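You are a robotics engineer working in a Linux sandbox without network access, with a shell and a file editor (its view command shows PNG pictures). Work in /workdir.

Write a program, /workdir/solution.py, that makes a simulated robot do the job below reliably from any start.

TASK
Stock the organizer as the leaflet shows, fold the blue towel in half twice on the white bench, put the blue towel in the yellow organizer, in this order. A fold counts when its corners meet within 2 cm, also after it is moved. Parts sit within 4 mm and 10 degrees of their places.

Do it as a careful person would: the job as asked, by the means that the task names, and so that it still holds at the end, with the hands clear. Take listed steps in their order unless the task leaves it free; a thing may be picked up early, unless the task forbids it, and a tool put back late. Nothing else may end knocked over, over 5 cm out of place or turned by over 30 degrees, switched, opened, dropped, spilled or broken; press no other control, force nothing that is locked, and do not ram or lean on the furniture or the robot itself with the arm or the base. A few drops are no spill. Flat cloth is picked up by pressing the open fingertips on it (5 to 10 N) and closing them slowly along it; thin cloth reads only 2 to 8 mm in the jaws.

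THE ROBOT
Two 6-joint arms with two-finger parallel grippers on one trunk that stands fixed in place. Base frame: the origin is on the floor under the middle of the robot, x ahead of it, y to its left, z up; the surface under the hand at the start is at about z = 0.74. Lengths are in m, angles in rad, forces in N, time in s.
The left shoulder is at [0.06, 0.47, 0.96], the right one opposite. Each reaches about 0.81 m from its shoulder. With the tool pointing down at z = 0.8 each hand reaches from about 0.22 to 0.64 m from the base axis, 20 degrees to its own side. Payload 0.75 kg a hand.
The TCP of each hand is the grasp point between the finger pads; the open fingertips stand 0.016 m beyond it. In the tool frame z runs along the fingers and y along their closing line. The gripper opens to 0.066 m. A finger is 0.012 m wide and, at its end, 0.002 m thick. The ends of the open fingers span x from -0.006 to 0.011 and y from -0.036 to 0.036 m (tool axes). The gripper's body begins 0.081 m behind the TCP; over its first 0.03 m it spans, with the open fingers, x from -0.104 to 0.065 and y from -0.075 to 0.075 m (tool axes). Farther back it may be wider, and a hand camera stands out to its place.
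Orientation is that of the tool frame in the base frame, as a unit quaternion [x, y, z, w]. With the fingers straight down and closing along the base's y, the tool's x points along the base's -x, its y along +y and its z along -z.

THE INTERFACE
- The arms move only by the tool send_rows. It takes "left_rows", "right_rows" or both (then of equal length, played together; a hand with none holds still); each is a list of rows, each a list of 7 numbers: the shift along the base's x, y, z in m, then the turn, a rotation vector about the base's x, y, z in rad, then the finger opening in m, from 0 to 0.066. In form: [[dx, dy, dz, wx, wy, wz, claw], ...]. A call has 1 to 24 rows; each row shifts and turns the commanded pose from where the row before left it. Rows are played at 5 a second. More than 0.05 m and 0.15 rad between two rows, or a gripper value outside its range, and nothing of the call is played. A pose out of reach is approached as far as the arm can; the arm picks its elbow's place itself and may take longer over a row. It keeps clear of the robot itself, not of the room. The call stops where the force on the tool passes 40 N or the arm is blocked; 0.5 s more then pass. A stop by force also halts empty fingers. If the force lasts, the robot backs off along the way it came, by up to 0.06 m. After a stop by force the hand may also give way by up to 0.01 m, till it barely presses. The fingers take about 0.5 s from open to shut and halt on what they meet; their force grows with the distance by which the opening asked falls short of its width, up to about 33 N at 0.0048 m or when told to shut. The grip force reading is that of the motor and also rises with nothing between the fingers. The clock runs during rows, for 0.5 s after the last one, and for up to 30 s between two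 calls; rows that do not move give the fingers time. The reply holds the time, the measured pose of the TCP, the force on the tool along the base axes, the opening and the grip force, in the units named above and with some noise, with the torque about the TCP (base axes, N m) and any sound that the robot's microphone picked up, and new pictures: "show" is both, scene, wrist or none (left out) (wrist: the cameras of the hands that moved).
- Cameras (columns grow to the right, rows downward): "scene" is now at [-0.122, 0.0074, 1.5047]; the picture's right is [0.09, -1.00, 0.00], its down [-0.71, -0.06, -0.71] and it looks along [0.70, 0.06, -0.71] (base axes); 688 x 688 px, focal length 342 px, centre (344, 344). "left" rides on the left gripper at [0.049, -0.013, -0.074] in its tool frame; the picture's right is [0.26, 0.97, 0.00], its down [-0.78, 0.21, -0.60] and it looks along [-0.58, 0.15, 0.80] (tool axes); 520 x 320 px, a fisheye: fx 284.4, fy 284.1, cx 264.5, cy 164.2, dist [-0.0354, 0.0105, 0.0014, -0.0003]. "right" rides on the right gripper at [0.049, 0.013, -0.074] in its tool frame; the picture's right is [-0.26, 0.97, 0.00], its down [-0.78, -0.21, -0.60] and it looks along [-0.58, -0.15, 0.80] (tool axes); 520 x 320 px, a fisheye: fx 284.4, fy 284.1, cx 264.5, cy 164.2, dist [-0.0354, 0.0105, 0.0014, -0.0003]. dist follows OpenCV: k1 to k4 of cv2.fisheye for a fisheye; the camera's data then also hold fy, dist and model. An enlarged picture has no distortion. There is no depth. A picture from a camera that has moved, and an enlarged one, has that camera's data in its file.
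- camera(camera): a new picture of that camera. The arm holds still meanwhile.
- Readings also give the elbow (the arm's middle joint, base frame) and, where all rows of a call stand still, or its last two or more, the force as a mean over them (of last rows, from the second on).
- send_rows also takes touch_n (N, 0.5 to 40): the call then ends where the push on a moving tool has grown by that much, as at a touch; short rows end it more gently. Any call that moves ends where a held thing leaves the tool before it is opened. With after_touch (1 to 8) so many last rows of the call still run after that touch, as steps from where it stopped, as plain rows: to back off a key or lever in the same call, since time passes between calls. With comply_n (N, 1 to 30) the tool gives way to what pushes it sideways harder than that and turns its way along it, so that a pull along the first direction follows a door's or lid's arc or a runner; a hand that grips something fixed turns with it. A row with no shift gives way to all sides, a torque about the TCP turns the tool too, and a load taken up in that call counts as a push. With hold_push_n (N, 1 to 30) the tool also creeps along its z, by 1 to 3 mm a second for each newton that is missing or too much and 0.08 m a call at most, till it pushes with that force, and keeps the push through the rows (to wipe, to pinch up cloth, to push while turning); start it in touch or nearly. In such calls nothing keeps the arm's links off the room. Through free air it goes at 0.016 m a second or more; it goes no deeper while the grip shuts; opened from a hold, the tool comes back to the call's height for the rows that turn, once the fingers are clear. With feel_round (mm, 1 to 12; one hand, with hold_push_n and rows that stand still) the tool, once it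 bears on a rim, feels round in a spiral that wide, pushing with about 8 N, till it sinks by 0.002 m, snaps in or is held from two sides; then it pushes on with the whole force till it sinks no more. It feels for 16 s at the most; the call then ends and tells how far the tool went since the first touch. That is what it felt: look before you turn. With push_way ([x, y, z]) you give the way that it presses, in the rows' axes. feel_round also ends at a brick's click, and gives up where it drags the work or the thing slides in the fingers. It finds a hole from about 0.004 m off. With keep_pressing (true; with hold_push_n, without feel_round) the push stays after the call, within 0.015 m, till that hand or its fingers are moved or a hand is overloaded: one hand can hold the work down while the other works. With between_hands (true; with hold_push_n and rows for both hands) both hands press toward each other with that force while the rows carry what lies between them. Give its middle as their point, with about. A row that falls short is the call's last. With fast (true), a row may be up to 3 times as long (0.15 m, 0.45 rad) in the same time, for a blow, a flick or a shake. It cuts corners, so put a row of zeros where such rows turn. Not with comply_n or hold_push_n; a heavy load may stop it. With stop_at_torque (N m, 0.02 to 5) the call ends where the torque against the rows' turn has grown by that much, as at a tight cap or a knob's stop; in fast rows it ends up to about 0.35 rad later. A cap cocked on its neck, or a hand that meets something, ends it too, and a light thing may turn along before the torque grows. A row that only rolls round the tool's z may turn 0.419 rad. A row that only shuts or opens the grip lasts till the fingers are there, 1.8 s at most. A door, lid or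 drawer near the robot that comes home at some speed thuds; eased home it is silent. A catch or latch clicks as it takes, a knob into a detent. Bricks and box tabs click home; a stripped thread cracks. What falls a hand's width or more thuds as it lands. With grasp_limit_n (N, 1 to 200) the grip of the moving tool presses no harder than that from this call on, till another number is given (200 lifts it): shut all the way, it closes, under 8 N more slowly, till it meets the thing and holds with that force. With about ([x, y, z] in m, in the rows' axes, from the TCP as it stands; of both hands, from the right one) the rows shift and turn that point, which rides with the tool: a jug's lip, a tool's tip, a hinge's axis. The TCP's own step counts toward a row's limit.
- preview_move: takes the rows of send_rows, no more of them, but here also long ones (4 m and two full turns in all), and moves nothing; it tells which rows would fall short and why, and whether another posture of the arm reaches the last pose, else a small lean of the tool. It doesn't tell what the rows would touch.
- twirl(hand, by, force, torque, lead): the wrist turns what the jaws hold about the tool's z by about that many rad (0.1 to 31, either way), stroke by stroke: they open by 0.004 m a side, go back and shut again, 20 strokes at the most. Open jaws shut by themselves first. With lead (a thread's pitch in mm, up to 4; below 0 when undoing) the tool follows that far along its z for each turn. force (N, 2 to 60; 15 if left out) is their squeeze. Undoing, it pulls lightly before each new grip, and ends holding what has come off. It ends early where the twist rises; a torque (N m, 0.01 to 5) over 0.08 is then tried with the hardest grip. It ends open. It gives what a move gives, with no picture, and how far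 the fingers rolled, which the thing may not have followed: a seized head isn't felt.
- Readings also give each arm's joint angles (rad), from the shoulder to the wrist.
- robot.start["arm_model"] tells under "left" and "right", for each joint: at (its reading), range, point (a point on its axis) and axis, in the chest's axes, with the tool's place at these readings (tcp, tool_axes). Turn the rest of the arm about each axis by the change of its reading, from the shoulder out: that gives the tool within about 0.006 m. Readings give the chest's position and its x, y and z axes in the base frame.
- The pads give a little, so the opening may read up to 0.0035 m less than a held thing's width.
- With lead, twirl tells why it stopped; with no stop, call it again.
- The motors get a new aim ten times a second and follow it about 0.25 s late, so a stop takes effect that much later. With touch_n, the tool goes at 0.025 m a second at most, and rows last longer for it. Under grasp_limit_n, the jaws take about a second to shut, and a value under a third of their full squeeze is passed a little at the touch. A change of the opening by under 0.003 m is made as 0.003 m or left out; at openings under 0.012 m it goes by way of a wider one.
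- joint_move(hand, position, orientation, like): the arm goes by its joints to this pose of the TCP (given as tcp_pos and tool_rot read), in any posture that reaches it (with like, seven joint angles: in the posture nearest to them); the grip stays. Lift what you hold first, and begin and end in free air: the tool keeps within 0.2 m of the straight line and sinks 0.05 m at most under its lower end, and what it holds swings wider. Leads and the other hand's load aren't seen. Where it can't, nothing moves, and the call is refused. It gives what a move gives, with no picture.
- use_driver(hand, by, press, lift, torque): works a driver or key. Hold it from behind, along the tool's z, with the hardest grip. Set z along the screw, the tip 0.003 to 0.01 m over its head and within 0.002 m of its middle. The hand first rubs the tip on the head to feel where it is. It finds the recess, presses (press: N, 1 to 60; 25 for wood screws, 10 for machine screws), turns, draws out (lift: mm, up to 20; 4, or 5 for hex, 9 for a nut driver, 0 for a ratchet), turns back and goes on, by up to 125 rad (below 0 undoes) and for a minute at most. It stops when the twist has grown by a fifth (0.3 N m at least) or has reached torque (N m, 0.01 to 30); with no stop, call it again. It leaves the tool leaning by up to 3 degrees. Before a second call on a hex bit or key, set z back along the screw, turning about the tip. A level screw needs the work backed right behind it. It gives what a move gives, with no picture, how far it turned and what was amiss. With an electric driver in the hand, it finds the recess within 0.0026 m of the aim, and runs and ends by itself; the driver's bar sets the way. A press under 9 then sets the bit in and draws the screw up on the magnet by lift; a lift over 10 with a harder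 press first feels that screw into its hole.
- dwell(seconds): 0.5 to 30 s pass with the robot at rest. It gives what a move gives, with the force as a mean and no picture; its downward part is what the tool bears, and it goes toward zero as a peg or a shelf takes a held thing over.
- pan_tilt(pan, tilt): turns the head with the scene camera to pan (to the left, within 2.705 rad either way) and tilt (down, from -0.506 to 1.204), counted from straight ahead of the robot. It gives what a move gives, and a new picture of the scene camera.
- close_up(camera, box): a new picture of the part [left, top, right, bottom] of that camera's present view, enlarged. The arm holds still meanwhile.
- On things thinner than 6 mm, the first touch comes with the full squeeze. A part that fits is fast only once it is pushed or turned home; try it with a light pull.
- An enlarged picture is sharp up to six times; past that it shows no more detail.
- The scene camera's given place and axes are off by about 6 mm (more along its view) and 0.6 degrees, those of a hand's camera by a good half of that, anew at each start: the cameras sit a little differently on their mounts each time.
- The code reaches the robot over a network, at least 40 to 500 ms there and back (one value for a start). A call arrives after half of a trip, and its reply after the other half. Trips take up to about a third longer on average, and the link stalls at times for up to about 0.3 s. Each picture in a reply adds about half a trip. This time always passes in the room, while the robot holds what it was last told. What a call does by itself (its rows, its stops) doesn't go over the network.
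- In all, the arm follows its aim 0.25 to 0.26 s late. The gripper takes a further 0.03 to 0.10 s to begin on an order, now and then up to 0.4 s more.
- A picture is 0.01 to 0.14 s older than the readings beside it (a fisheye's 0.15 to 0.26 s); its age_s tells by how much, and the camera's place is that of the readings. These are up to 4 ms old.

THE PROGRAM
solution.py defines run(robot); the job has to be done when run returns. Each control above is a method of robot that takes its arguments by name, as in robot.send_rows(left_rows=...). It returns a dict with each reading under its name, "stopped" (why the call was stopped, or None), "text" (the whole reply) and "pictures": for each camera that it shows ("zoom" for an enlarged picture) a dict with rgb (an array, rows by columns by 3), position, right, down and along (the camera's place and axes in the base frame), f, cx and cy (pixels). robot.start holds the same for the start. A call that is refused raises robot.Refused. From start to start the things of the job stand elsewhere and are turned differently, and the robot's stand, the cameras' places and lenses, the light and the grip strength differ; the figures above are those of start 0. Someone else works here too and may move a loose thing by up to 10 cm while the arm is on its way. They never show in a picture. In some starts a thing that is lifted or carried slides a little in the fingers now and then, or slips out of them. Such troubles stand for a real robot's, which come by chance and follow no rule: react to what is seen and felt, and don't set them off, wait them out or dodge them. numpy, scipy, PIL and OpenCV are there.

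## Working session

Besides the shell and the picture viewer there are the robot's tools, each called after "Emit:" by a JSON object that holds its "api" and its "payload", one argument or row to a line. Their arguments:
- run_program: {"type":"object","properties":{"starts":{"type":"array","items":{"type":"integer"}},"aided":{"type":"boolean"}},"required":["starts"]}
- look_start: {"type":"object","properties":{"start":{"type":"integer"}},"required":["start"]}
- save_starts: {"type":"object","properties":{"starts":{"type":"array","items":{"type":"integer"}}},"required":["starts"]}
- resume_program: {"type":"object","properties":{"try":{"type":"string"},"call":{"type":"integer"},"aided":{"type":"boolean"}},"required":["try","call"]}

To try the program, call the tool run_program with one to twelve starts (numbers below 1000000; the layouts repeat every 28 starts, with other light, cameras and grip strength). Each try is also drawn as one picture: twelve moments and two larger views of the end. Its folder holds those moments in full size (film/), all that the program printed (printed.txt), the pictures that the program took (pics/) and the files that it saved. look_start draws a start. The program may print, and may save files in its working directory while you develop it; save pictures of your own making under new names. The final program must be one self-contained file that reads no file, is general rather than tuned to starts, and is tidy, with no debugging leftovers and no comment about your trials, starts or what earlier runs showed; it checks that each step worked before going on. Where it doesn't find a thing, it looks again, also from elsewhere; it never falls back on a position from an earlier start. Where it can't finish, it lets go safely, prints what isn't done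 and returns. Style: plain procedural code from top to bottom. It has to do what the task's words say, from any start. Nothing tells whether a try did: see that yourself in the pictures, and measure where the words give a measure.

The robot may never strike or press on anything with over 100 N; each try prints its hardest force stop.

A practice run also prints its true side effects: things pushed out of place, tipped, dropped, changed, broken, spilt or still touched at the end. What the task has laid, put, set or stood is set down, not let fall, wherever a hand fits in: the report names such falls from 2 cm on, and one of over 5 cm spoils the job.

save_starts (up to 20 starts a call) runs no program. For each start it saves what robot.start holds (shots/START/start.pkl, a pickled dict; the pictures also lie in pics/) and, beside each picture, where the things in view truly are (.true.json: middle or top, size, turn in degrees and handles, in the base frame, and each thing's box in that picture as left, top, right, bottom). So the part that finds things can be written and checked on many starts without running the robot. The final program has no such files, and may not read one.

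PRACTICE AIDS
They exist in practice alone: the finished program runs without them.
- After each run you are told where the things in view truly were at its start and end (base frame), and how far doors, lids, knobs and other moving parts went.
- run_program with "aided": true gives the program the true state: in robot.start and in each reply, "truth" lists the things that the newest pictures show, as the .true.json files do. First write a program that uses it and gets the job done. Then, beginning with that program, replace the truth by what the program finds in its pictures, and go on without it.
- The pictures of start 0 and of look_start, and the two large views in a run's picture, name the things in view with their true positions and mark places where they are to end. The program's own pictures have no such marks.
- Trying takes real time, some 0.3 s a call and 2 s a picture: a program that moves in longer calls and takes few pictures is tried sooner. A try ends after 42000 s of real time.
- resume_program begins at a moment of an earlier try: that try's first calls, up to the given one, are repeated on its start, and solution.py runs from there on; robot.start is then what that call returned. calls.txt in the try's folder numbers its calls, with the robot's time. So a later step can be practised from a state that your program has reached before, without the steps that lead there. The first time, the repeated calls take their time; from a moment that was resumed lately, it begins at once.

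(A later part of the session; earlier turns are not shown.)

```bash
cd /workdir; sed -n '1,400p' dev/p5_towel.py
```

```text
# ---------------------------------------------------------------- seeing the towel

CLOTH = BENCH + 0.002
SIDES = np.array([0.297, 0.333])
# Where the towel is, where grips on it have failed, toward which heading its corners lie while it is folded, and how often it was handled.
TOWEL = {'middle': np.array([0.5, 0.3]), 'missed': [], 'loose': None, 'steps': 0}


def is_blue(rgb):
    colour = cv2.GaussianBlur(rgb.astype(np.float32), (0, 0), 0.7)
    return (colour[..., 2] > 1.25 * colour[..., 0] + 4) & (colour[..., 2] > 1.05 * colour[..., 1])


def area_of(outline):
    return cross(outline, np.roll(outline, -1, 0)).sum() / 2


def centre_of(outline):
    ahead = np.roll(outline, -1, 0)
    return cross(outline, ahead) @ (outline + ahead) / (6 * area_of(outline))


def towel_outline(camera):
    """The outline of the towel on the bench, counterclockwise in steps of 2 mm."""
    grid = level_grid((0.55, 0.2), 0.68, 0.001, CLOTH)[260:-300]
    blue = is_blue(sample(camera, grid)) & (grid[..., :2] @ TOP['inward'][1] > TOP['edges'][1])
    blue = cv2.morphologyEx(blue.astype(np.uint8), cv2.MORPH_CLOSE, np.ones((3, 3)))
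    contours = cv2.findContours(blue, cv2.RETR_EXTERNAL, cv2.CHAIN_APPROX_NONE)[0]
    contour = max(contours, key=cv2.contourArea, default=None)
    if contour is None or cv2.contourArea(contour) < 4000:
        return None
    points = grid[contour[:, 0, 1], contour[:, 0, 0], :2]
    points = (np.roll(points, 1, 0) + points + np.roll(points, -1, 0)) / 3
    if area_of(points) < 0:
        points = points[::-1]
    along = np.r_[0, np.cumsum(norm(np.diff(points, axis=0)))]
    return np.column_stack([np.interp(np.arange(0, along[-1], 0.002), along, points[:, k]) for k in (0, 1)])


def outline_corners(outline):
    """The points of the outline that can be taken between the fingers, with how much each is like a true corner."""
    ahead, behind = np.roll(outline, -14, 0) - outline, np.roll(outline, 14, 0) - outline
    angles = np.arctan2(cross(ahead, behind), (ahead * behind).sum(1)) % (2 * np.pi)
    found = []
    for index in np.argsort(angles):
        if angles[index] > 2.45:
            break
        if any(norm(outline[index] - other['point']) < 0.04 for other in found):
            continue
        straight = []
        for way in (1, -1):
            side = outline[(index + way * np.arange(2, 160)) % len(outline)]
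            lengths = [n for n in range(8, 158, 6) if np.abs(cross(side[:n] - side[0], unit(side[n] - side[0]))).max() < 0.004]
            straight.append(0.002 * max(lengths, default=4))
        square = np.exp(-((angles[index] - np.pi / 2) / 0.6) ** 2)
        found.append({'point': outline[index], 'inward': unit(unit(ahead[index]) + unit(behind[index])),
                      'angle': angles[index], 'straight': straight,
                      'quality': square * (0.4 + 0.3 * sum(min(length / 0.15, 1) for length in straight))})
    return found


def edge_length(pair):
    return norm(pair['left']['point'] - pair['right']['point'])


def frame_of(pair):
    """The ways along the edge between two corners, from right to left, and away from the robot."""
    along = unit(pair['left']['point'] - pair['right']['point'])
    return along, np.array([along[1], -along[0]])


def box_of(outline):
    """The smallest box round an outline: its middle, its long and short side and the long one's heading."""
    middle, (a, b), angle = cv2.minAreaRect(outline.astype(np.float32))
    return np.array(middle), max(a, b), min(a, b), np.radians(angle) + np.pi / 2 * (b > a)


def fit_sides(outline):
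    """Where the outline's four sides meet, counterclockwise from near right, how much of each corner is missing, and how crooked the sides are."""
    middle, _, _, angle = box_of(outline)
    turn = rot_z(wrap(4 * angle) / 4)[:2, :2]
    local = (outline - middle) @ turn
    room, lines, crooked = np.abs(local).max(0) - np.abs(local), [], 0
    for axis, sign in ((0, -1), (1, -1), (0, 1), (1, 1)):
        points = local[(sign * local[:, axis] > 0) & (room[:, axis] < 0.06) & (room[:, 1 - axis] > 0.035)]
        if len(points) < 20:
            return None, np.full(4, np.inf), np.inf
        slope, offset = np.polyfit(points[:, 1 - axis], points[:, axis], 1)
        crooked = max(crooked, np.abs(points[:, axis] - slope * points[:, 1 - axis] - offset).max())
        lines.append(np.r_[np.roll([1, -slope], axis), -offset])
    meets = np.cross(lines, np.roll(lines, -1, 0))
    corners = middle + meets[:, :2] / meets[:, 2:] @ turn.T
    return corners, cKDTree(outline).query(corners)[0], crooked


def side_lengths(corners):
    """The lengths of the near, right, far and left side."""
    return norm(corners - np.roll(corners, 1, 0))


def look_at_towel(robot):
    """The towel's outline in the scene camera's view."""
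    stand_aside(robot)
    middle = at(TOWEL['middle'], CLOTH)
    for half in (0.25, 0.36, 0.6, 0.3):
        camera = scene_zoom(robot, middle, half)
        outline = towel_outline(camera)
        if outline is not None:
            middle = at(centre_of(outline), CLOTH)
            pixels = project(camera, np.column_stack([outline, np.full(len(outline), CLOTH)]))
            if pixels.min() > 4 and (pixels.max(0) < np.subtract(camera['rgb'].shape[1::-1], 5)).all():
                TOWEL['middle'] = middle[:2]
                TOWEL['camera'] = camera  #dev
                learn_offset(outline)  #dev
                return outline
    raise GiveUp('the towel is not to be seen')


def corner_in(camera, corner, within=0.025):
    """Where a camera shows this corner, or None."""
    grid = level_grid(corner['point'], within + 0.007, 0.0005, CLOTH)
    blue = cv2.morphologyEx(is_blue(sample(camera, grid)).astype(np.uint8), cv2.MORPH_OPEN, np.ones((3, 3)))
    shifts = grid[blue > 0, :2] - corner['point']
    if len(shifts) < 200:
        return None
    depth = shifts @ corner['inward'] + 0.3 * np.abs(cross(shifts, corner['inward']))
    shift = shifts[depth < depth.min() + 0.001].mean(0)
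    return corner['point'] + shift if norm(shift) < within else None


def edge_in(camera, point, front, level=CLOTH):
    """How far beyond a point a camera shows the towel's edge that faces this heading. Or None."""
    steps = np.stack(np.meshgrid(np.arange(0.025, -0.025, -0.0005), np.arange(-0.025, 0.025, 0.001)), -1)
    blue = is_blue(sample(camera, on_organizer(steps, level, np.r_[point, front])))
    rows = blue.any(1) & ~blue[:, 0]
    return np.percentile(steps[0, np.argmax(blue[rows], 1), 0], 70) if rows.sum() > 15 else None


def stack_spread(camera, corner, inward, level):
    """How far apart a camera shows the layers at a corner of the folded towel, along its two sides:
    from the steps in the outline, and from the dark lines that edges draw on the layers under them."""
    steps = np.stack(np.meshgrid(*[np.arange(-0.03, 0.07, 0.0005)] * 2, indexing='ij'), -1)
    patch = sample(camera, on_organizer(steps, level, np.r_[corner, inward - np.pi / 4]))
    blue = cv2.morphologyEx(is_blue(patch).astype(np.uint8), cv2.MORPH_CLOSE, np.ones((5, 5)))
    if blue.mean() < 0.1:
        return np.full(2, np.inf)
    rim = max(cv2.findContours(blue, cv2.RETR_EXTERNAL, cv2.CHAIN_APPROX_NONE)[0], key=cv2.contourArea)[:, 0, ::-1].astype(float)
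    rim = sum(np.roll(rim if area_of(rim) > 0 else rim[::-1], shift, 0) for shift in (-1, 0, 1)) / 3
    ahead, behind = unit(np.roll(rim, -7, 0) - rim), unit(np.roll(rim, 7, 0) - rim)
    found = rim[(cross(ahead, behind) > 0) & ((ahead * behind).sum(1) > -0.77) & (rim.max(1) < 190)]
    if not len(found):
        return np.full(2, np.inf)
    grey, inmost = cv2.GaussianBlur(patch.sum(2).astype(np.float32), (0, 0), 0.8), found.max(0)
    for axis, shape in enumerate(((1, 9), (9, 1))):
        dark = cv2.blur(cv2.morphologyEx(grey, cv2.MORPH_BLACKHAT, np.ones(shape)) / grey.clip(1), shape)
        dark = np.moveaxis((dark > 0.08) & (blue > 0), axis, 0)[min(int(found[:, axis].max()) + 16, 190):][:50]
        inmost[1 - axis] = max(inmost[1 - axis], np.median((dark * np.arange(len(blue))).max(1)))
    return 0.0005 * (inmost - found.min(0))


def spread_at(robot, corners, k, level=CLOTH):
    """How far apart the layers lie at one of the four corners, along the side that follows it and the one before it."""
    inward = bearing(unit(corners[[(k + 1) % 4, k - 1]] - corners[k]).sum(0))
    camera = scene_zoom(robot, at(corners[k] + 0.028 * heading(inward), level), 0.075)
    dump(camera, 'stack'); log('   stack', k, stack_spread(camera, corners[k], inward, level).round(3))
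    return stack_spread(camera, corners[k], inward, level)


# ---------------------------------------------------------------- handling cloth

BODY_RIMS = np.array([np.add(middle, np.multiply(half, (x, y, 1))) for middle, half in BODY for x in (-1, 1)
                      for y in np.linspace(-1, 1, int(half[1] / 0.012) + 1)])


def leaning(hand, point, axes, toward, angles, tip=None):
    """The poses with the fingertips at a point that lean further by these angles toward a heading, and which of them are possible."""
    axes = rot_z(toward) @ rot_y(-angles) @ rot_z(-toward) @ axes
    positions = point - np.einsum('nij,nj->ni', axes, low_tip(axes) if tip is None else tip + 0 * axes[:, 0])
    fine = reaches(hand, positions, axes) & reaches(hand, positions - 0.008 * UP, axes)
    return positions, axes, fine & (sunk(TOP['heights'], BODY_RIMS, positions, axes) < -0.006)


def reaching(hand, point, yaw, lean=0, pitch=0, toward=None, most=1.2, tip=None):
    """The pose with the fingertips at a point that leans so much, or more or less toward a heading as the reach asks for. Or None."""
    toward = bearing(point - SHOULDER[hand]) if toward is None else toward
    more = np.arange(-max(lean, 0), most, 0.02)
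    positions, axes, fine = leaning(hand, point, rot_y(pitch) @ tool(yaw, lean), toward, more, tip)
    best = np.argmin(np.abs(more) + 25 * strain(hand, positions, axes) + 10 * ~fine)
    return (positions[best], axes[best]) if fine.any() else None


def level_tips(hand, point, yaw, lean=0, most=0.8):
    """As reaching, with both fingertips at the same height."""
    outward = heading(yaw) @ (point - SHOULDER[hand])[:2] > 0
    return reaching(hand, point, yaw, lean, 0, yaw if outward else yaw + np.pi, most - lean if outward else min(most, 0.5))


def effort(hand, pose):
    return np.arccos(min(-pose[1][2, 2], 1)) + 15 * strain(hand, *pose)


def rolled(pose, yaw, angle):
    """The pose turned about its fingertips so that the finger to the left of the heading yaw stands higher."""
    axes = rot(angle * at(heading(yaw), 0)) @ pose[1]
    return pose[0] + (pose[1] - axes) @ low_tip(axes), axes


def tips(hand):
    return point_of(hand, ARM[hand]['tip'])


def holds_cloth(hand):
    return 'tip' in ARM[hand] and ARM[hand]['width'] > 0.0008


def follow_on(robot, paths, **options):
    """Follows the paths to their ends, also where the joints' friction is read as a force and stops the call."""
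    count, done = max(map(len, paths.values())), 0
    paths = {hand: [tcp(hand)] + path + path[-1:] * (count - len(path)) for hand, path in paths.items()}
    for _ in range(3):
        reply = follow(robot, {hand: path[done + 1:] for hand, path in paths.items()}, **options)
        if not reply['stopped']:
            break
        done = min(np.argmin(sum(norm([pose[0] for pose in path] - tcp(hand)[0]) for hand, path in paths.items())), count - 1)
    return reply


def hover(robot, grips, show='wrist'):
    """Brings each hand's open fingertips over the pose of its grip. Returns the hands' cameras."""
    paths = {}
    for hand, grip in grips.items():
        (position, axes), path = grip['pose'], [tcp(hand)]
        if norm((path[0][0] - position)[:2]) > 0.05:
            path += line(hand, path[-1], (at(position, 0.89) - 0.03 * axes[:, 2] * [1, 1, 0], axes), 0.048)
        paths[hand] = path[1:] + line(hand, path[-1], (position + 0.035 * UP, axes), 0.048)
        ARM[hand]['grip'] = grip['opening']
    if not show:
        return follow_on(robot, paths)
    pictures = follow_on(robot, {hand: path + path[-1:] * 3 for hand, path in paths.items()}, show=show)['pictures']
    return {hand: hand_camera(pictures[hand], hand, ARM[hand]['read'], ARM[hand]['error']) if hand in pictures
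            else hand_view(robot, hand) for hand in grips}


def press_down(robot, grips, within=None):
    """Sets the fingertips down from just over their poses, making up for where the joints' friction leaves them."""
    poses = {hand: grip['pose'] for hand, grip in grips.items()}
    follow(robot, {hand: line(hand, tcp(hand), (position + (0.005 if within else 0.01) * UP, axes), 0.02) for hand, (position, axes) in poses.items()})
    for hand, (position, axes) in poses.items() if within else ():
        log('    over', mm(tcp(hand)[0] - position))
        aim(robot, hand, low_tip(axes), position + axes @ low_tip(axes), within)
        log('    aimed', mm(tcp(hand)[0] + tcp(hand)[1] @ low_tip(axes) - position - axes @ low_tip(axes)))
    depths = {hand: np.interp(norm(tcp(hand)[0] - SHOULDER[hand]), [0.35, 0.55], [0.004, 0.007]) for hand in grips}
    if within:
        follow(robot, {hand: [(at(tcp(hand)[0], position[2] - depths[hand] / 2), tcp(hand)[1])] for hand, (position, _) in poses.items()})
    else:
        follow(robot, {hand: line(hand, tcp(hand), (position - at(0.5 * (tcp(hand)[0] - position), depths[hand]), axes), 0.007)
                       for hand, (position, axes) in poses.items()})
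    for hand, grip in grips.items():
        ARM[hand].update(tip=low_tip(grip['pose'][1]), yaw=grip['yaw'], lean=grip.get('lean', 0), pitch=0, inner=grip.get('inner', 0))
    log('    down', *[(mm(tips(hand) - p - a @ low_tip(a)), mm(turn_between(a, tcp(hand)[1]))) for hand, (p, a) in poses.items()])


def bear_down(robot, grips, push):
    """Builds up the push under the fingertips and makes up for how the soft arms bend under it, so that both fingers bear alike."""
    for turns, ahead in enumerate((push, 0, 0, 0, 0)):
        commands, slants = {}, []
        for hand, grip in grips.items():
            (position, axes), outward = tcp(hand), at(unit((tcp(hand)[0] - SHOULDER[hand])[:2]), 0)
            slants.append(axes[2, 1] - grip['pose'][1][2, 1])
            turn = 0.002 * ahead * np.cross(UP, outward) + 1.3 * slants[-1] * np.cross(UP, axes[:, 1])
            commands[hand] = [(-0.0008 * share * ahead * outward, rot(share * turn) @ DOWN) for share in (0, 0.3, 0.6, 1, 1)]
        log('    bear', *[(mm(tips(hand) - grip['pose'][0] - grip['pose'][1] @ ARM[hand]['tip']), mm(slant), int(ARM[hand]['force'][2])) for slant, (hand, grip) in zip(slants, grips.items())])
        if turns > 1 and np.abs(slants).max() < 0.004:
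            break
        send(robot, commands, {hand: [ARM[hand]['grip']] * 4 for hand in grips}, hold_push_n=push, push_way=[0, 0, -1])


def rub(robot, goals, push, step=0.007):
    """Moves each hand's fingers slowly to an opening while their tips press and drift by a shift."""
    start = {hand: ARM[hand]['grip'] for hand in goals}
    shares = np.linspace(0, 1, int(max(abs(opening - start[hand]) for hand, (opening, _) in goals.items()) / step) + 2)
    for _ in range(3):
        shares = np.r_[shares[0], shares[0], shares, 1]
        reply = send(robot, {hand: [(share * at(drift, 0), DOWN) for share in shares] for hand, (_, drift) in goals.items()},
                     {hand: start[hand] + (opening - start[hand]) * shares[1:] for hand, (opening, _) in goals.items()},
                     hold_push_n=push, push_way=[0, 0, -1])
        if not reply['stopped']:
            break
        done = min((ARM[hand]['width'] - start[hand]) / (opening - start[hand]) for hand, (opening, _) in goals.items())
        shares = np.unique(np.r_[shares[shares > done], 1])
    for hand, (opening, _) in goals.items():
        ARM[hand]['slack'][1], ARM[hand]['grip'] = 1, opening
    log('    rubbed', *[(mm(tips(hand)), ARM[hand]['width']) for hand in goals])


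def raise_tips(robot, hands, height):
    follow_on(robot, {hand: line(hand, tcp(hand), (tcp(hand)[0] + (BENCH + height - tips(hand)[2]) * UP, tcp(hand)[1]), 0.012)
                      for hand in hands})


def leave_cloth(robot, hands):
    """Raises the hands, which open wide once they are off the cloth."""
    level = max(tips(hand)[2] for hand in hands) - BENCH
    if min(ARM[hand]['grip'] for hand in hands) < 0.045:
        raise_tips(robot, hands, level + 0.012)
        send(robot, {hand: [ARM[hand]['read']] * 2 for hand in hands}, {hand: [0.05] for hand in hands})
    raise_tips(robot, hands, level + 0.05)
    for hand in hands:
        del ARM[hand]['tip']


def let_go(robot, hands, opening=0.03):
    send(robot, {hand: [ARM[hand]['read']] * 3 for hand in hands}, {hand: [0.012, opening] for hand in hands})
    leave_cloth(robot, hands)


def close_on_cloth(robot, grips, push=7, step=0.007):
    """Presses the open fingertips down and closes them slowly. Tells whether all of them hold cloth, and else lets go."""
    press_down(robot, grips)
    rub(robot, {hand: (0, grip['drift']) for hand, grip in grips.items()}, push, step)
    raise_tips(robot, grips, 0.014)
    log('    closed', *[(hand, ARM[hand]['width'], nearest_true(tips(hand))) for hand in grips])
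    if all(map(holds_cloth, grips)):
        return True
    let_go(robot, list(grips))
    return False


def gather(robot, grips, push):
    """Pinches up a ridge midway between each hand's fingertips. Shut in one go, they take a lower layer too."""
    press_down(robot, grips, 0.001)
    bear_down(robot, grips, push)
    for _ in range(3):
        t0 = TRUTH['time']  #dev
        reply = send(robot, {hand: [ARM[hand]['read']] * 2 for hand in grips}, {hand: [0] for hand in grips})
        log('    shut %.1f' % (TRUTH['time'] - t0), *[(mm(tips(hand) - grip['pose'][0] - grip['pose'][1] @ ARM[hand]['tip']), ARM[hand]['width'], int(ARM[hand]['force'][2])) for hand, grip in grips.items()])
        if not reply['stopped']:
            break
    for hand in grips:
        ARM[hand]['slack'][1], ARM[hand]['grip'] = 1, 0
    raise_tips(robot, grips, 0.008)


def gather_twofold(robot, grips):
    """Pinches up both layers, first at the open side, where the lower one may stay behind. Tells whether it has them."""
    for _ in range(2):
        gather(robot, {'left': grips['left']}, 15)
        peek(robot, 'seed', ['left', 'right'], at_=tips('left') - [0, 0.06, 0], half=0.2); log('   ', gathers(), ARM['left']['width'])
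        if ARM['left']['width'] > 0.0029:
            gather(robot, {'right': grips['right']}, 19)
            return holds_cloth('right')
        send(robot, {'left': [ARM['left']['read']] * 8}, {'left': [0, 0, 0, 0.01, 0.023, 0.037, 0.05]}, hold_push_n=8, push_way=[0, 0, -1])
        ARM['left']['slack'][1] = 1
        raise_tips(robot, ['left'], 0.03)
        peek(robot, 'undone', at_=tips('left') - [0, 0.06, 0], half=0.2); log('  undone', gathers())
    return False


def grip_yaw(hand, corner, turn, across=False):
    """The yaw for taking a corner that is then turned by so much, closing along its middle line or across it. Or None."""
    point, options = at(corner['point'] + (0.024 if across else 0.008) * corner['inward'], CLOTH), []
    outward = bearing(point - SHOULDER[hand])
    for skew in (0, 0.25, -0.25) + (0.5, -0.5) * across:
        for half in (0, np.pi):
            yaw = outward + wrap(bearing(corner['inward']) + np.pi / 2 * (not across) + skew + half - outward)
            pose = level_tips(hand, point, yaw, most=0.8 if across else 0.5)
            twist = max(abs(yaw - outward), abs(yaw + turn - outward))
            if pose is not None and twist < 2.6:
                options.append((effort(hand, pose) + abs(skew) + 0.1 * twist, yaw))
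    return min(options, default=(0, None))[1]


def can_take(hand, corner, turn):
    free = room_at(corner['point']) > 0.01 and organizer_gap(corner['point']) > 0.035
    return ((free or beyond_tray(corner['point'] + 0.03 * corner['inward']) < -0.025)
            and any(grip_yaw(hand, corner, turn, across) is not None for across in (False, True)))


def nip(robot, hand, corner, turn):
    """Takes a corner by its tip, with one finger on the cloth and the other pressed on the bench just outside it."""
    corner, yaw = dict(corner), grip_yaw(hand, corner, turn)
    if yaw is None:
        return False
    side = np.sign(heading(yaw + np.pi / 2) @ corner['inward'])
    for bite in (0.026, 0.03):
        middle = bite * corner['inward'] - (bite + 0.01) / 2 * side * heading(yaw + np.pi / 2)
        pose = level_tips(hand, at(corner['point'] + middle, CLOTH), yaw, most=0.56)
        grip = {'pose': pose, 'yaw': yaw, 'opening': bite + 0.01, 'drift': (0, 0)}
        seen = None if pose is None else corner_in(hover(robot, {hand: grip})[hand], corner)
        if seen is None:
            log('   nip: not seen', hand, pose is None)
            break
        log('   nip', hand, 'seen', mm(seen - corner['point']), 'effort %.2f' % effort(hand, pose), nearest_true(at(seen, CLOTH)))
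        grip['pose'] = rolled((pose[0] + at(seen - corner['point'], 0), pose[1]), yaw, 0.05 * side)
        grip['inner'] = side
        if close_on_cloth(robot, {hand: grip}, step=0.013):
            return True
        corner['point'] = seen
```

```bash
cd /workdir; sed -n '401,776p' dev/p5_towel.py
```

```text
    return False


def pinch(robot, hand, corner, turn, inset=0.026, opening=OPEN):
    """Takes a corner with a finger on either side of it."""
    yaw = grip_yaw(hand, corner, turn, across=True)
    pose = None if yaw is None else level_tips(hand, at(corner['point'] + inset * corner['inward'], CLOTH), yaw)
    if pose is None:
        return False
    log('   pinch', hand, 'effort %.2f' % effort(hand, pose), nearest_true(at(corner['point'], CLOTH)))
    grip = {'pose': pose, 'yaw': yaw, 'opening': opening, 'drift': (0, 0)}
    seen = corner_in(hover(robot, {hand: grip})[hand], corner)
    if seen is not None:
        grip['pose'] = pose[0] + at(seen - corner['point'], 0), pose[1]
    return close_on_cloth(robot, {hand: grip}, step=0.01)


def take_corner(robot, hand, corner, turn):
    if nip(robot, hand, corner, turn) or pinch(robot, hand, corner, turn) or pinch(robot, hand, corner, turn, 0.036):
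        return True
    TOWEL['missed'].append(corner['point'])
    return False


def take_top_corner(robot, hand, corner, turn):
    """Takes only the uppermost layer at a corner, if it can."""
    return pinch(robot, hand, corner, turn, 0.03, 0.04) or take_corner(robot, hand, corner, turn)


def cloth_path(hand, points):
    """The poses that bring the holding fingertips to these points (x, y, z, yaw, lean, pitch), as far as they reach."""
    path = [tcp(hand)]
    for point in np.array(points):
        pose = reaching(hand, point[:3], *point[3:], tip=ARM[hand]['tip'])
        if pose is None: log('    OUT OF REACH', hand, point)  #dev
        path.append(pose or path[-1])
    return path[1:]


def lead_cloth(robot, ways, step=0.03):
    """Leads the held cloth through each hand's points (x, y, z, yaw and maybe lean and pitch). Tells whether all of them still hold it."""
    starts = {hand: [*tips(hand), ARM[hand]['yaw'], ARM[hand]['lean'], ARM[hand]['pitch']] for hand in ways}
    ways = {hand: np.array([starts[hand]] + [[*point, *starts[hand][len(point):]] for point in way]) for hand, way in ways.items()}
    lengths = np.max([norm(np.diff(way, axis=0) * [1, 1, 1, 0.2, 0.2, 0.2]) for way in ways.values()], axis=0)
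    along = np.r_[0, np.cumsum(lengths + 1e-6)]
    shares, paths = np.linspace(0, along[-1], int(along[-1] / step) + 2)[1:], {}
    for hand, way in ways.items():
        paths[hand] = cloth_path(hand, np.column_stack([np.interp(shares, along, column) for column in way.T]))
        ARM[hand]['yaw'], ARM[hand]['lean'], ARM[hand]['pitch'] = way[-1, 3:]
    follow_on(robot, paths)
    return all(map(holds_cloth, ways))


def smooth_out(robot, hands):
    """Sets the held corners down where they are and lets go, stroking those that are held by their tips outward."""
    for _ in range(2):
        if max(abs(tips(hand)[2] - CLOTH - 0.004) for hand in hands) > 0.003:
            lead_cloth(robot, {hand: [[*tips(hand)[:2], CLOTH + 0.004, ARM[hand]['yaw']]] for hand in hands}, 0.012)
    send(robot, {hand: [ARM[hand]['read']] * 2 for hand in hands}, {hand: [0.012 if ARM[hand]['inner'] else 0.05] for hand in hands})
    ends = {hand: tips(hand)[:2] - 0.019 * ARM[hand]['inner'] * heading(ARM[hand]['yaw'] + np.pi / 2) for hand in hands if ARM[hand]['inner']}
    if ends:
        lead_cloth(robot, {hand: [[*end, CLOTH + z, ARM[hand]['yaw']] for z in (0.003, -0.003)] for hand, end in ends.items()}, 0.007)
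    leave_cloth(robot, hands)


def shove(robot, point, end, turn, level=CLOTH):
    """Presses the open fingertips on the towel and slides and turns it with them. Tells whether a hand reaches."""
    shares = np.linspace(0, 1, int(max(norm(end - point) / 0.02, abs(turn) / 0.1)) + 2)

    def path(hand, yaw, shares):
        return [level_tips(hand, at(point + share * (end - point), level), yaw + share * turn) for share in shares]

    options = []
    for hand in ARM:
        for yaw in bearing((point + end) / 2 - SHOULDER[hand][:2]) - turn / 2 + np.linspace(-1.2, 1.2, 9):
            poses = path(hand, yaw, np.linspace(0, 1, 7))
            if all(pose is not None for pose in poses):
                options.append((max(effort(hand, pose) for pose in poses), hand, yaw))
    if not options:
        return False
    _, hand, yaw = min(options)
    poses = [pose for pose in path(hand, yaw, shares) if pose is not None]
    grips = {hand: {'pose': (poses[0][0] + 0.002 * UP, poses[0][1]), 'yaw': yaw, 'opening': OPEN}}
    hover(robot, grips)
    press_down(robot, grips)
    lower = min(tips(hand)[2] - level - 0.002, 0.01) * UP
    follow(robot, {hand: [(position + lower, axes) for position, axes in poses[:1] + poses]}, hold_push_n=14, push_way=[0, 0, -1])
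    log('   shoved', hand, mm(tcp(hand)[0] - poses[-1][0]), mm(turn_between(poses[-1][1], tcp(hand)[1])), ARM[hand]['force'])
    leave_cloth(robot, [hand])
    TOWEL['middle'] = end
    return True


def hands_gap(left, right):
    points = gripper_points(0.03)[::3]
    return cKDTree(left[0] + points @ left[1].T).query(right[0] + points @ right[1].T)[0].min()


def wheel(robot, middle, axis, half, place, turn):
    """Presses a hand on each end of the towel, so far from its middle along the heading axis,
    and slides and turns it with both, keeping it taut. Tells whether they reach."""
    def path(hand, yaw, count):
        return [reaching(hand, at(middle + share * (place - middle) + SIDE[hand] * (half + min(0.03 * share, 0.007)) * heading(axis + share * turn),
                                  CLOTH), yaw + share * turn, most=0.9) for share in np.linspace(0, 1, count)]

    options = {hand: [(yaw, path(hand, yaw, 6)) for yaw in axis + np.arange(-4, 4) * np.pi / 4] for hand in ARM}
    options = {hand: [(yaw, poses) for yaw, poses in found if None not in poses and abs(yaw_of(hand, poses[-1]) - yaw_of(hand, poses[0]) - turn) < 1]
               for hand, found in options.items()}
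    choices = [(min(min(map(hands_gap, left, right)), 0.06) - 0.01 * max(effort('left', pose) for pose in left)
                - 0.01 * max(effort('right', pose) for pose in right) - 0.002 * (abs(yaw_of('left', left[0])) + abs(yaw_of('right', right[0]) - 1)), a, b)
               for a, left in options['left'] for b, right in options['right'] if min(map(hands_gap, left, right)) > 0.025]
    if not choices:
        return False
    yaws = dict(zip(ARM, max(choices)[1:]))
    paths = {hand: path(hand, yaw, int(max(norm(place - middle) / 0.02, abs(turn) / 0.1)) + 4) for hand, yaw in yaws.items()}
    log('   wheel', max(choices), axis, turn)
    grips = {hand: {'pose': (poses[0][0] + 0.002 * UP, poses[0][1]), 'yaw': yaws[hand], 'opening': 0} for hand, poses in paths.items()}
    hover(robot, grips, None)
    press_down(robot, grips)
    follow(robot, {hand: [(position + min(tips(hand)[2] - CLOTH - 0.002, 0.01) * UP, axes) for position, axes in poses[:1] * 2 + poses]
                   for hand, poses in paths.items()}, hold_push_n=8, push_way=[0, 0, -1])
    log('   wheeled', *[(mm(tcp(hand)[0] - paths[hand][-1][0]), ARM[hand]['force']) for hand in ARM])
    leave_cloth(robot, list(ARM))
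    TOWEL['middle'] = place
    return True


# ---------------------------------------------------------------- pulling the towel open

def room_at(points):
    """How far points are inside the free part of the bench."""
    return np.min([bench_margin(points), organizer_gap(points), leaflet_gap(points)], axis=0)


def within_reach(hand, points):
    return (0.2 < norm(points - SHOULDER[hand][:2])) & (norm(points - SHOULDER[hand][:2]) < 0.655)


def worth_trying(outline):
    """The outline's corners other than the ends of a fold, those counting less where a grip has failed."""
    return [dict(corner, quality=corner['quality'] * 0.2 ** sum(norm(corner['point'] - point) < 0.03 for point in TOWEL['missed']))
            for corner in outline_corners(outline) if TOWEL['loose'] is None or corner['inward'] @ heading(TOWEL['loose']) < -0.4]


def trail(body, way, lengths):
    """A flat thing is dragged by a point, its middle lying at body from there. Returns its turn and its travel."""
    arm = 1.2 * norm(body)
    before = wrap(bearing(-body) - way)
    after = 2 * np.arctan(np.tan(before / 2) * np.exp(-lengths / arm))
    return after - before, lengths + arm * np.log(np.cos(before / 2) ** 2 / np.cos(after / 2) ** 2)


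def possible_drags(hand, hull, centre, corner):
    """For each drag by this corner that the room allows: its end, the towel's turn and the towel's travel."""
    point, lengths, drags = corner['point'], np.arange(0.04, 0.5, 0.025), []
    least = min(room_at(hull).min() - 0.02, 0.0)
    for way in bearing(point - centre) + np.radians(np.arange(-90, 91, 10)):
        turns, travels = trail(centre - point, way, lengths)
        ends = point + lengths[:, None] * heading(way)
        hulls = ends[:, None] + (hull - point) @ np.swapaxes(rot_z(turns), 1, 2)[:, :2, :2]
        fine = (room_at(hulls).min(1) > least) & (room_at(ends) > 0.035) & within_reach(hand, ends) & (organizer_gap(ends) > 0.055)
        for k in range(np.argmin(np.r_[fine, False])):
            drags.append({'hand': hand, 'corner': corner, 'end': ends[k], 'turn': turns[k], 'travel': travels[k],
                          'way': way, 'hull': hulls[k], 'body': centre - point})
    return drags


def carried(drag, points):
    return drag['end'] + (points - drag['corner']['point']) @ rot_z(drag['turn'])[:2, :2].T


def plan_drag(outline, history):
    """The drag that pulls out the most cloth or brings a corner to the right hand, also counting the next one. Or None."""
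    hull = cv2.approxPolyDP(cv2.convexHull(outline.astype(np.float32)), 0.006, True)[:, 0].astype(float)
    centre, corners = centre_of(outline), worth_trying(outline)
    for corner in corners:
        out = unit(corner['point'] - centre)
        corner['short'] = max(norm(SIDES) - np.ptp(hull @ out), 0)
        corner['fresh'] = 1 / (1 + 3 * sum(weight * max(out @ way, 0) ** 4 for way, weight in history))

    def gain(drag):
        corner, right = drag['corner'], SHOULDER['right'][:2]
        spread = min(drag['travel'], 1.6 * corner['short'] + 0.02, 0.28)
        handed = ramp(norm(drag['end'] - right), 0.68, 0.6) - ramp(norm(corner['point'] - right), 0.68, 0.6)
        return corner['quality'] * corner['fresh'] * (spread + 0.25 * max(handed, 0)) * (1 - 0.25 * abs(drag['turn']))

    best = (0, None)
    for corner in corners:
        hand = next((hand for hand in ARM if can_take(hand, corner, 0)), None)
        drags = sorted(possible_drags(hand, hull, centre, corner) if hand else [], key=lambda drag: -gain(drag))
        for drag in drags[:6] + drags[6::12]:
            later = [0]
            for other in corners:
                moved = dict(other, point=carried(drag, other['point']))
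                if other is not corner and other['quality'] > 0.25 and within_reach('left', moved['point']) and room_at(moved['point']) > 0.01:
                    later += map(gain, possible_drags('left', drag['hull'], carried(drag, centre), moved))
            score = gain(drag) + 0.3 * max(later) + 0.1 * min(room_at(drag['hull']).min(), 0)
            if score > best[0]:
                best = (score, drag)
    return best[1]


def drag_towel(robot, drag):
    hand, corner = drag['hand'], drag['corner']
    if not take_corner(robot, hand, corner, drag['turn']):
        return False
    start, way = tips(hand)[:2], []
    length = norm(drag['end'] - start)
    for gone in np.linspace(0, length, 8)[1:]:
        way.append([*(start + gone * unit(drag['end'] - start)), CLOTH + min(0.014, 0.004 + 0.2 * (length - gone)),
                    ARM[hand]['yaw'] + trail(drag['body'], drag['way'], gone)[0]])
    lead_cloth(robot, {hand: way})
    smooth_out(robot, [hand])
    TOWEL['middle'] = carried(drag, corner['point'] + drag['body'])
    return True


def fold_corner():
    """Where the towel's near right corner is to lie for folding."""
    x = max(TOP['edges'][0] + 0.04, 0.3)
    return np.array([x, max(organizer_corners()[:, 1].max() + 0.04, np.interp(x, [0.3, 0.4], [0.01, -0.04]))])


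def hang_out(robot, hand):
    """Lifts the towel by the one hand that holds it till it hangs free, and draws it out on the bench."""
    (x, y), start, yaw = fold_corner(), tips(hand)[:2], wrap(ARM[hand]['yaw'])
    first, last = ((x + 0.1, y + 0.05), (x + 0.12, y + 0.42)) if hand == 'left' else ((x + 0.06, y + 0.08), (x + 0.16, y + 0.06))
    first, last, ARM[hand]['yaw'] = np.array(first), np.array(last), yaw
    end = -0.5 * SIDE[hand] + np.clip(yaw + 0.5 * SIDE[hand], -1.2, 1.2)
    ARM[hand]['lean'], TOWEL['loose'] = 0, None
    lead_cloth(robot, {hand: [[*start, max(tips(hand)[2], BENCH + 0.12), yaw], [start[0], max(start[1], first[1] - 0.1), BENCH + 0.35, end],
                              [*first, BENCH + 0.45, end]]}, 0.04)
    robot.dwell(seconds=1)
    lead_cloth(robot, {hand: [[*(first + share * (last - first)), BENCH + z, end]
                              for share, z in ((0.12, 0.39), (0.45, 0.24), (0.85, 0.08), (1, 0.02))]})
    smooth_out(robot, [hand])
    TOWEL['middle'] = (first + last) / 2


def shake_out(robot, outline):
    """Hangs a tangled towel from one point, which leaves a true corner lying free at its other end."""
    corners = sorted(worth_trying(outline), key=lambda corner: -corner['quality'])
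    for hand, corner in [(hand, corner) for hand in ARM for corner in corners if corner['quality'] > 0.15 and can_take(hand, corner, 0)][:1]:
        if take_top_corner(robot, hand, corner, 0):
            return hang_out(robot, hand)
    inside = outline[::10] + 0.03 * unit(centre_of(outline) - outline[::10])
    for hand in ARM:
        for point in inside[np.argsort(-room_at(inside))]:
            yaw = bearing(point - SHOULDER[hand][:2])
            pose = level_tips(hand, at(point, CLOTH + 0.003), yaw)
            if (pose is not None and (room_at(point) > 0.02 or beyond_tray(point) < -0.04)
                    and all(norm(point - missed) > 0.03 for missed in TOWEL['missed'])):
                grips = {hand: {'pose': pose, 'yaw': yaw, 'opening': OPEN, 'drift': (0, 0)}}
                hover(robot, grips)
                TOWEL['missed'].append(point)
                return close_on_cloth(robot, grips, step=0.013) and hang_out(robot, hand)
    raise GiveUp('the towel lies out of reach')


def turn_for(pair):
    return wrap(np.pi / 2 - bearing(pair['left']['point'] - pair['right']['point']))


def best_pair(outline):
    """The two corners, one for each hand, that most likely are the ends of one edge. Returns that likelihood too."""
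    corners, best = worth_trying(outline), (0, None)
    for pair in ({'right': right, 'left': left} for right in corners for left in corners if left is not right):
        edge, turn = bearing(pair['left']['point'] - pair['right']['point']), turn_for(pair)
        angles = np.array([wrap(edge - bearing(pair['right']['inward'])), wrap(bearing(pair['left']['inward']) - edge - np.pi)])
        square = np.exp(-np.sum(((angles * np.sign(angles.sum()) - np.pi / 4) / 0.55) ** 2))
        score = (np.sqrt(pair['left']['quality'] * pair['right']['quality']) * (0.25 + 0.75 * square) * (1 - 0.1 * abs(turn))
                 * ramp(edge_length(pair), 0.18, 0.27) * ramp(edge_length(pair), 0.36, 0.34)
                 * np.prod([ramp(norm(pair[hand]['point'] - SHOULDER[hand][:2]), 0.95, 0.58) for hand in ARM]))
        if score > best[0] and abs(turn) < 1.9 and all(can_take(hand, pair[hand], turn) for hand in ARM):
            best = (score, pair)
    return best


def lead_edge(robot, stations, width, y, step=0.03):
    """Carries the edge held by both hands through stations (x, z over the bench), square to the robot, so wide and about y."""
    edge = tips('left') - tips('right')
    start = np.r_[(tips('left') + tips('right')) / 2, norm(edge), wrap(bearing(edge) - np.pi / 2)]
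    goals = np.array([[x, y, BENCH + z, width, 0] for x, z in stations])
    states = np.vstack([np.linspace(start, goals[0], 7)[1:], goals[1:]])
    return lead_cloth(robot, {hand: [[*(state[:2] + SIDE[hand] * state[3] / 2 * heading(state[4] + np.pi / 2)), state[2],
                                      ARM[hand]['yaw'] + state[4] - start[4]] for state in states] for hand in ARM}, step)


def near_edge(y):
    return (TOP['edges'][0] - TOP['inward'][0, 1] * y) / TOP['inward'][0, 0]


def lay_over_edge(robot, hang, width, y, end, pitch=0):
    """Lowers the end of what hangs so long from the hands in front of the bench, and draws it over the edge onto the bench
    till the hands are at the end. So it comes to lie smooth, with nothing tucked under.
    With the left fingers pitched back, the layers between them bend less and stay even."""
    edge, rest = near_edge(y), hang - 0.06
    x = max(edge - 0.055, 0.215)
    lead_edge(robot, [(x + 0.04, hang + 0.005), (x - 0.005, hang + 0.005)], width, y)
    if pitch:
        lead_cloth(robot, {'left': [[*tips('left'), ARM['left']['yaw'], ARM['left']['lean'], pitch]]})
    note(robot.dwell(seconds=0.6))
    lead_edge(robot, [(x, rest)], width, y, 0.02)
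    peek(robot, 'gap', at_=np.array([x + 0.03, y, BENCH + hang / 2]), half=0.22)
    return lead_edge(robot, [(edge + 0.25 * rest, 0.82 * rest), (edge + 0.68 * rest, 0.45 * rest + 0.01), (min(edge + rest, end - 0.04), 0.035),
                             (end - 0.025, 0.016), (end, 0.01)], width, y, 0.025)


def drop_out(robot):
    """Lays the towel down after a hand has lost it."""
    for hand in ARM:
        if 'tip' in ARM[hand] and not holds_cloth(hand):
            let_go(robot, [hand])
    for hand in ARM:
        if 'tip' in ARM[hand]:
            stand_aside(robot)
            hang_out(robot, hand)


def span():
    return norm(tips('left') - tips('right'))


def draw_taut(robot):
    """Parts the hands till the edge between them holds them back."""
    def part(step):
        before = span()
        lead_cloth(robot, {'left': [[*(tips('left') + [0, step, 0]), ARM['left']['yaw']]]}, 0.008)
        log('     part', mm(span()), mm(span() - before), ARM['left']['force'])
        return span() - before

    while span() < 0.315 and part(0.015) > 0.009:
        pass
    part(-0.008)


def corner_again(robot, corner):
    """The corner as it lies now that the towel may have been shifted."""
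    outline = towel_outline(scene_zoom(robot, at(corner['point'], CLOTH), 0.25))
    alike = [other for other in (outline_corners(outline) if outline is not None else [])
             if other['inward'] @ corner['inward'] > 0.7 and norm(other['point'] - corner['point']) < 0.07]
    return min(alike, key=lambda other: norm(other['point'] - corner['point']), default=corner)


def spread_towel(robot, pair, take):
    """Hangs the towel from two corners and lays it on the bench with them far from the robot. Tells whether it took hold."""
    if not take(robot, 'right', pair['right'], turn_for(pair)):
        return False
    if not take(robot, 'left', corner_again(robot, pair['left']), turn_for(pair)):
        smooth_out(robot, ['right'])
        return False
    (near, right), width, TOWEL['loose'] = fold_corner(), np.clip(span() - 0.01, 0.2, 0.29), None
    log('   spread', mm(edge_length(pair)), mm(span()), [ARM[hand]['width'] for hand in ARM])
    if (lead_cloth(robot, {hand: [[*tips(hand)[:2], BENCH + 0.08, ARM[hand]['yaw']]] for hand in ARM})
            and lead_edge(robot, [(near, 0.33)], width, right + 0.012 + width / 2, 0.04)):
        draw_taut(robot)
    if not all(map(holds_cloth, ARM)):
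        drop_out(robot)
        return True
    width, length = span(), SIDES[int(span() < 0.302)]
    y = right + 0.012 + width / 2
    end = min(near_edge(y) + length + 0.012, 0.045 + np.sqrt(0.73 ** 2 - (right + 0.482) ** 2))
    lay_over_edge(robot, length - 0.01, width, y, end)
    peek(robot, 'laid', at_=np.array([end - 0.15, y, CLOTH]), half=0.24)
    for hand in ARM:
        ARM[hand]['inner'] = abs(ARM[hand]['inner']) * np.sign(heading(ARM[hand]['yaw'] + np.pi / 2) @ [-1, -SIDE[hand]])
    smooth_out(robot, list(ARM))
    TOWEL['middle'] = np.array([end - length / 2, y])
    return True


def pull_in(robot, outline):
    """Draws a towel that hangs over the bench's near edge farther onto it. Tells whether there was room."""
    middle, way = centre_of(outline), min(room_at(outline[outline[:, 0] > outline[:, 0].mean()] + [0.07, 0]).min() + 0.06, 0.07)
    point = middle + [0.25 * np.ptp(outline[:, 0]), 0]
    return way > 0.02 and any(shove(robot, place, place + [way, 0], 0) for place in (point, middle))
```

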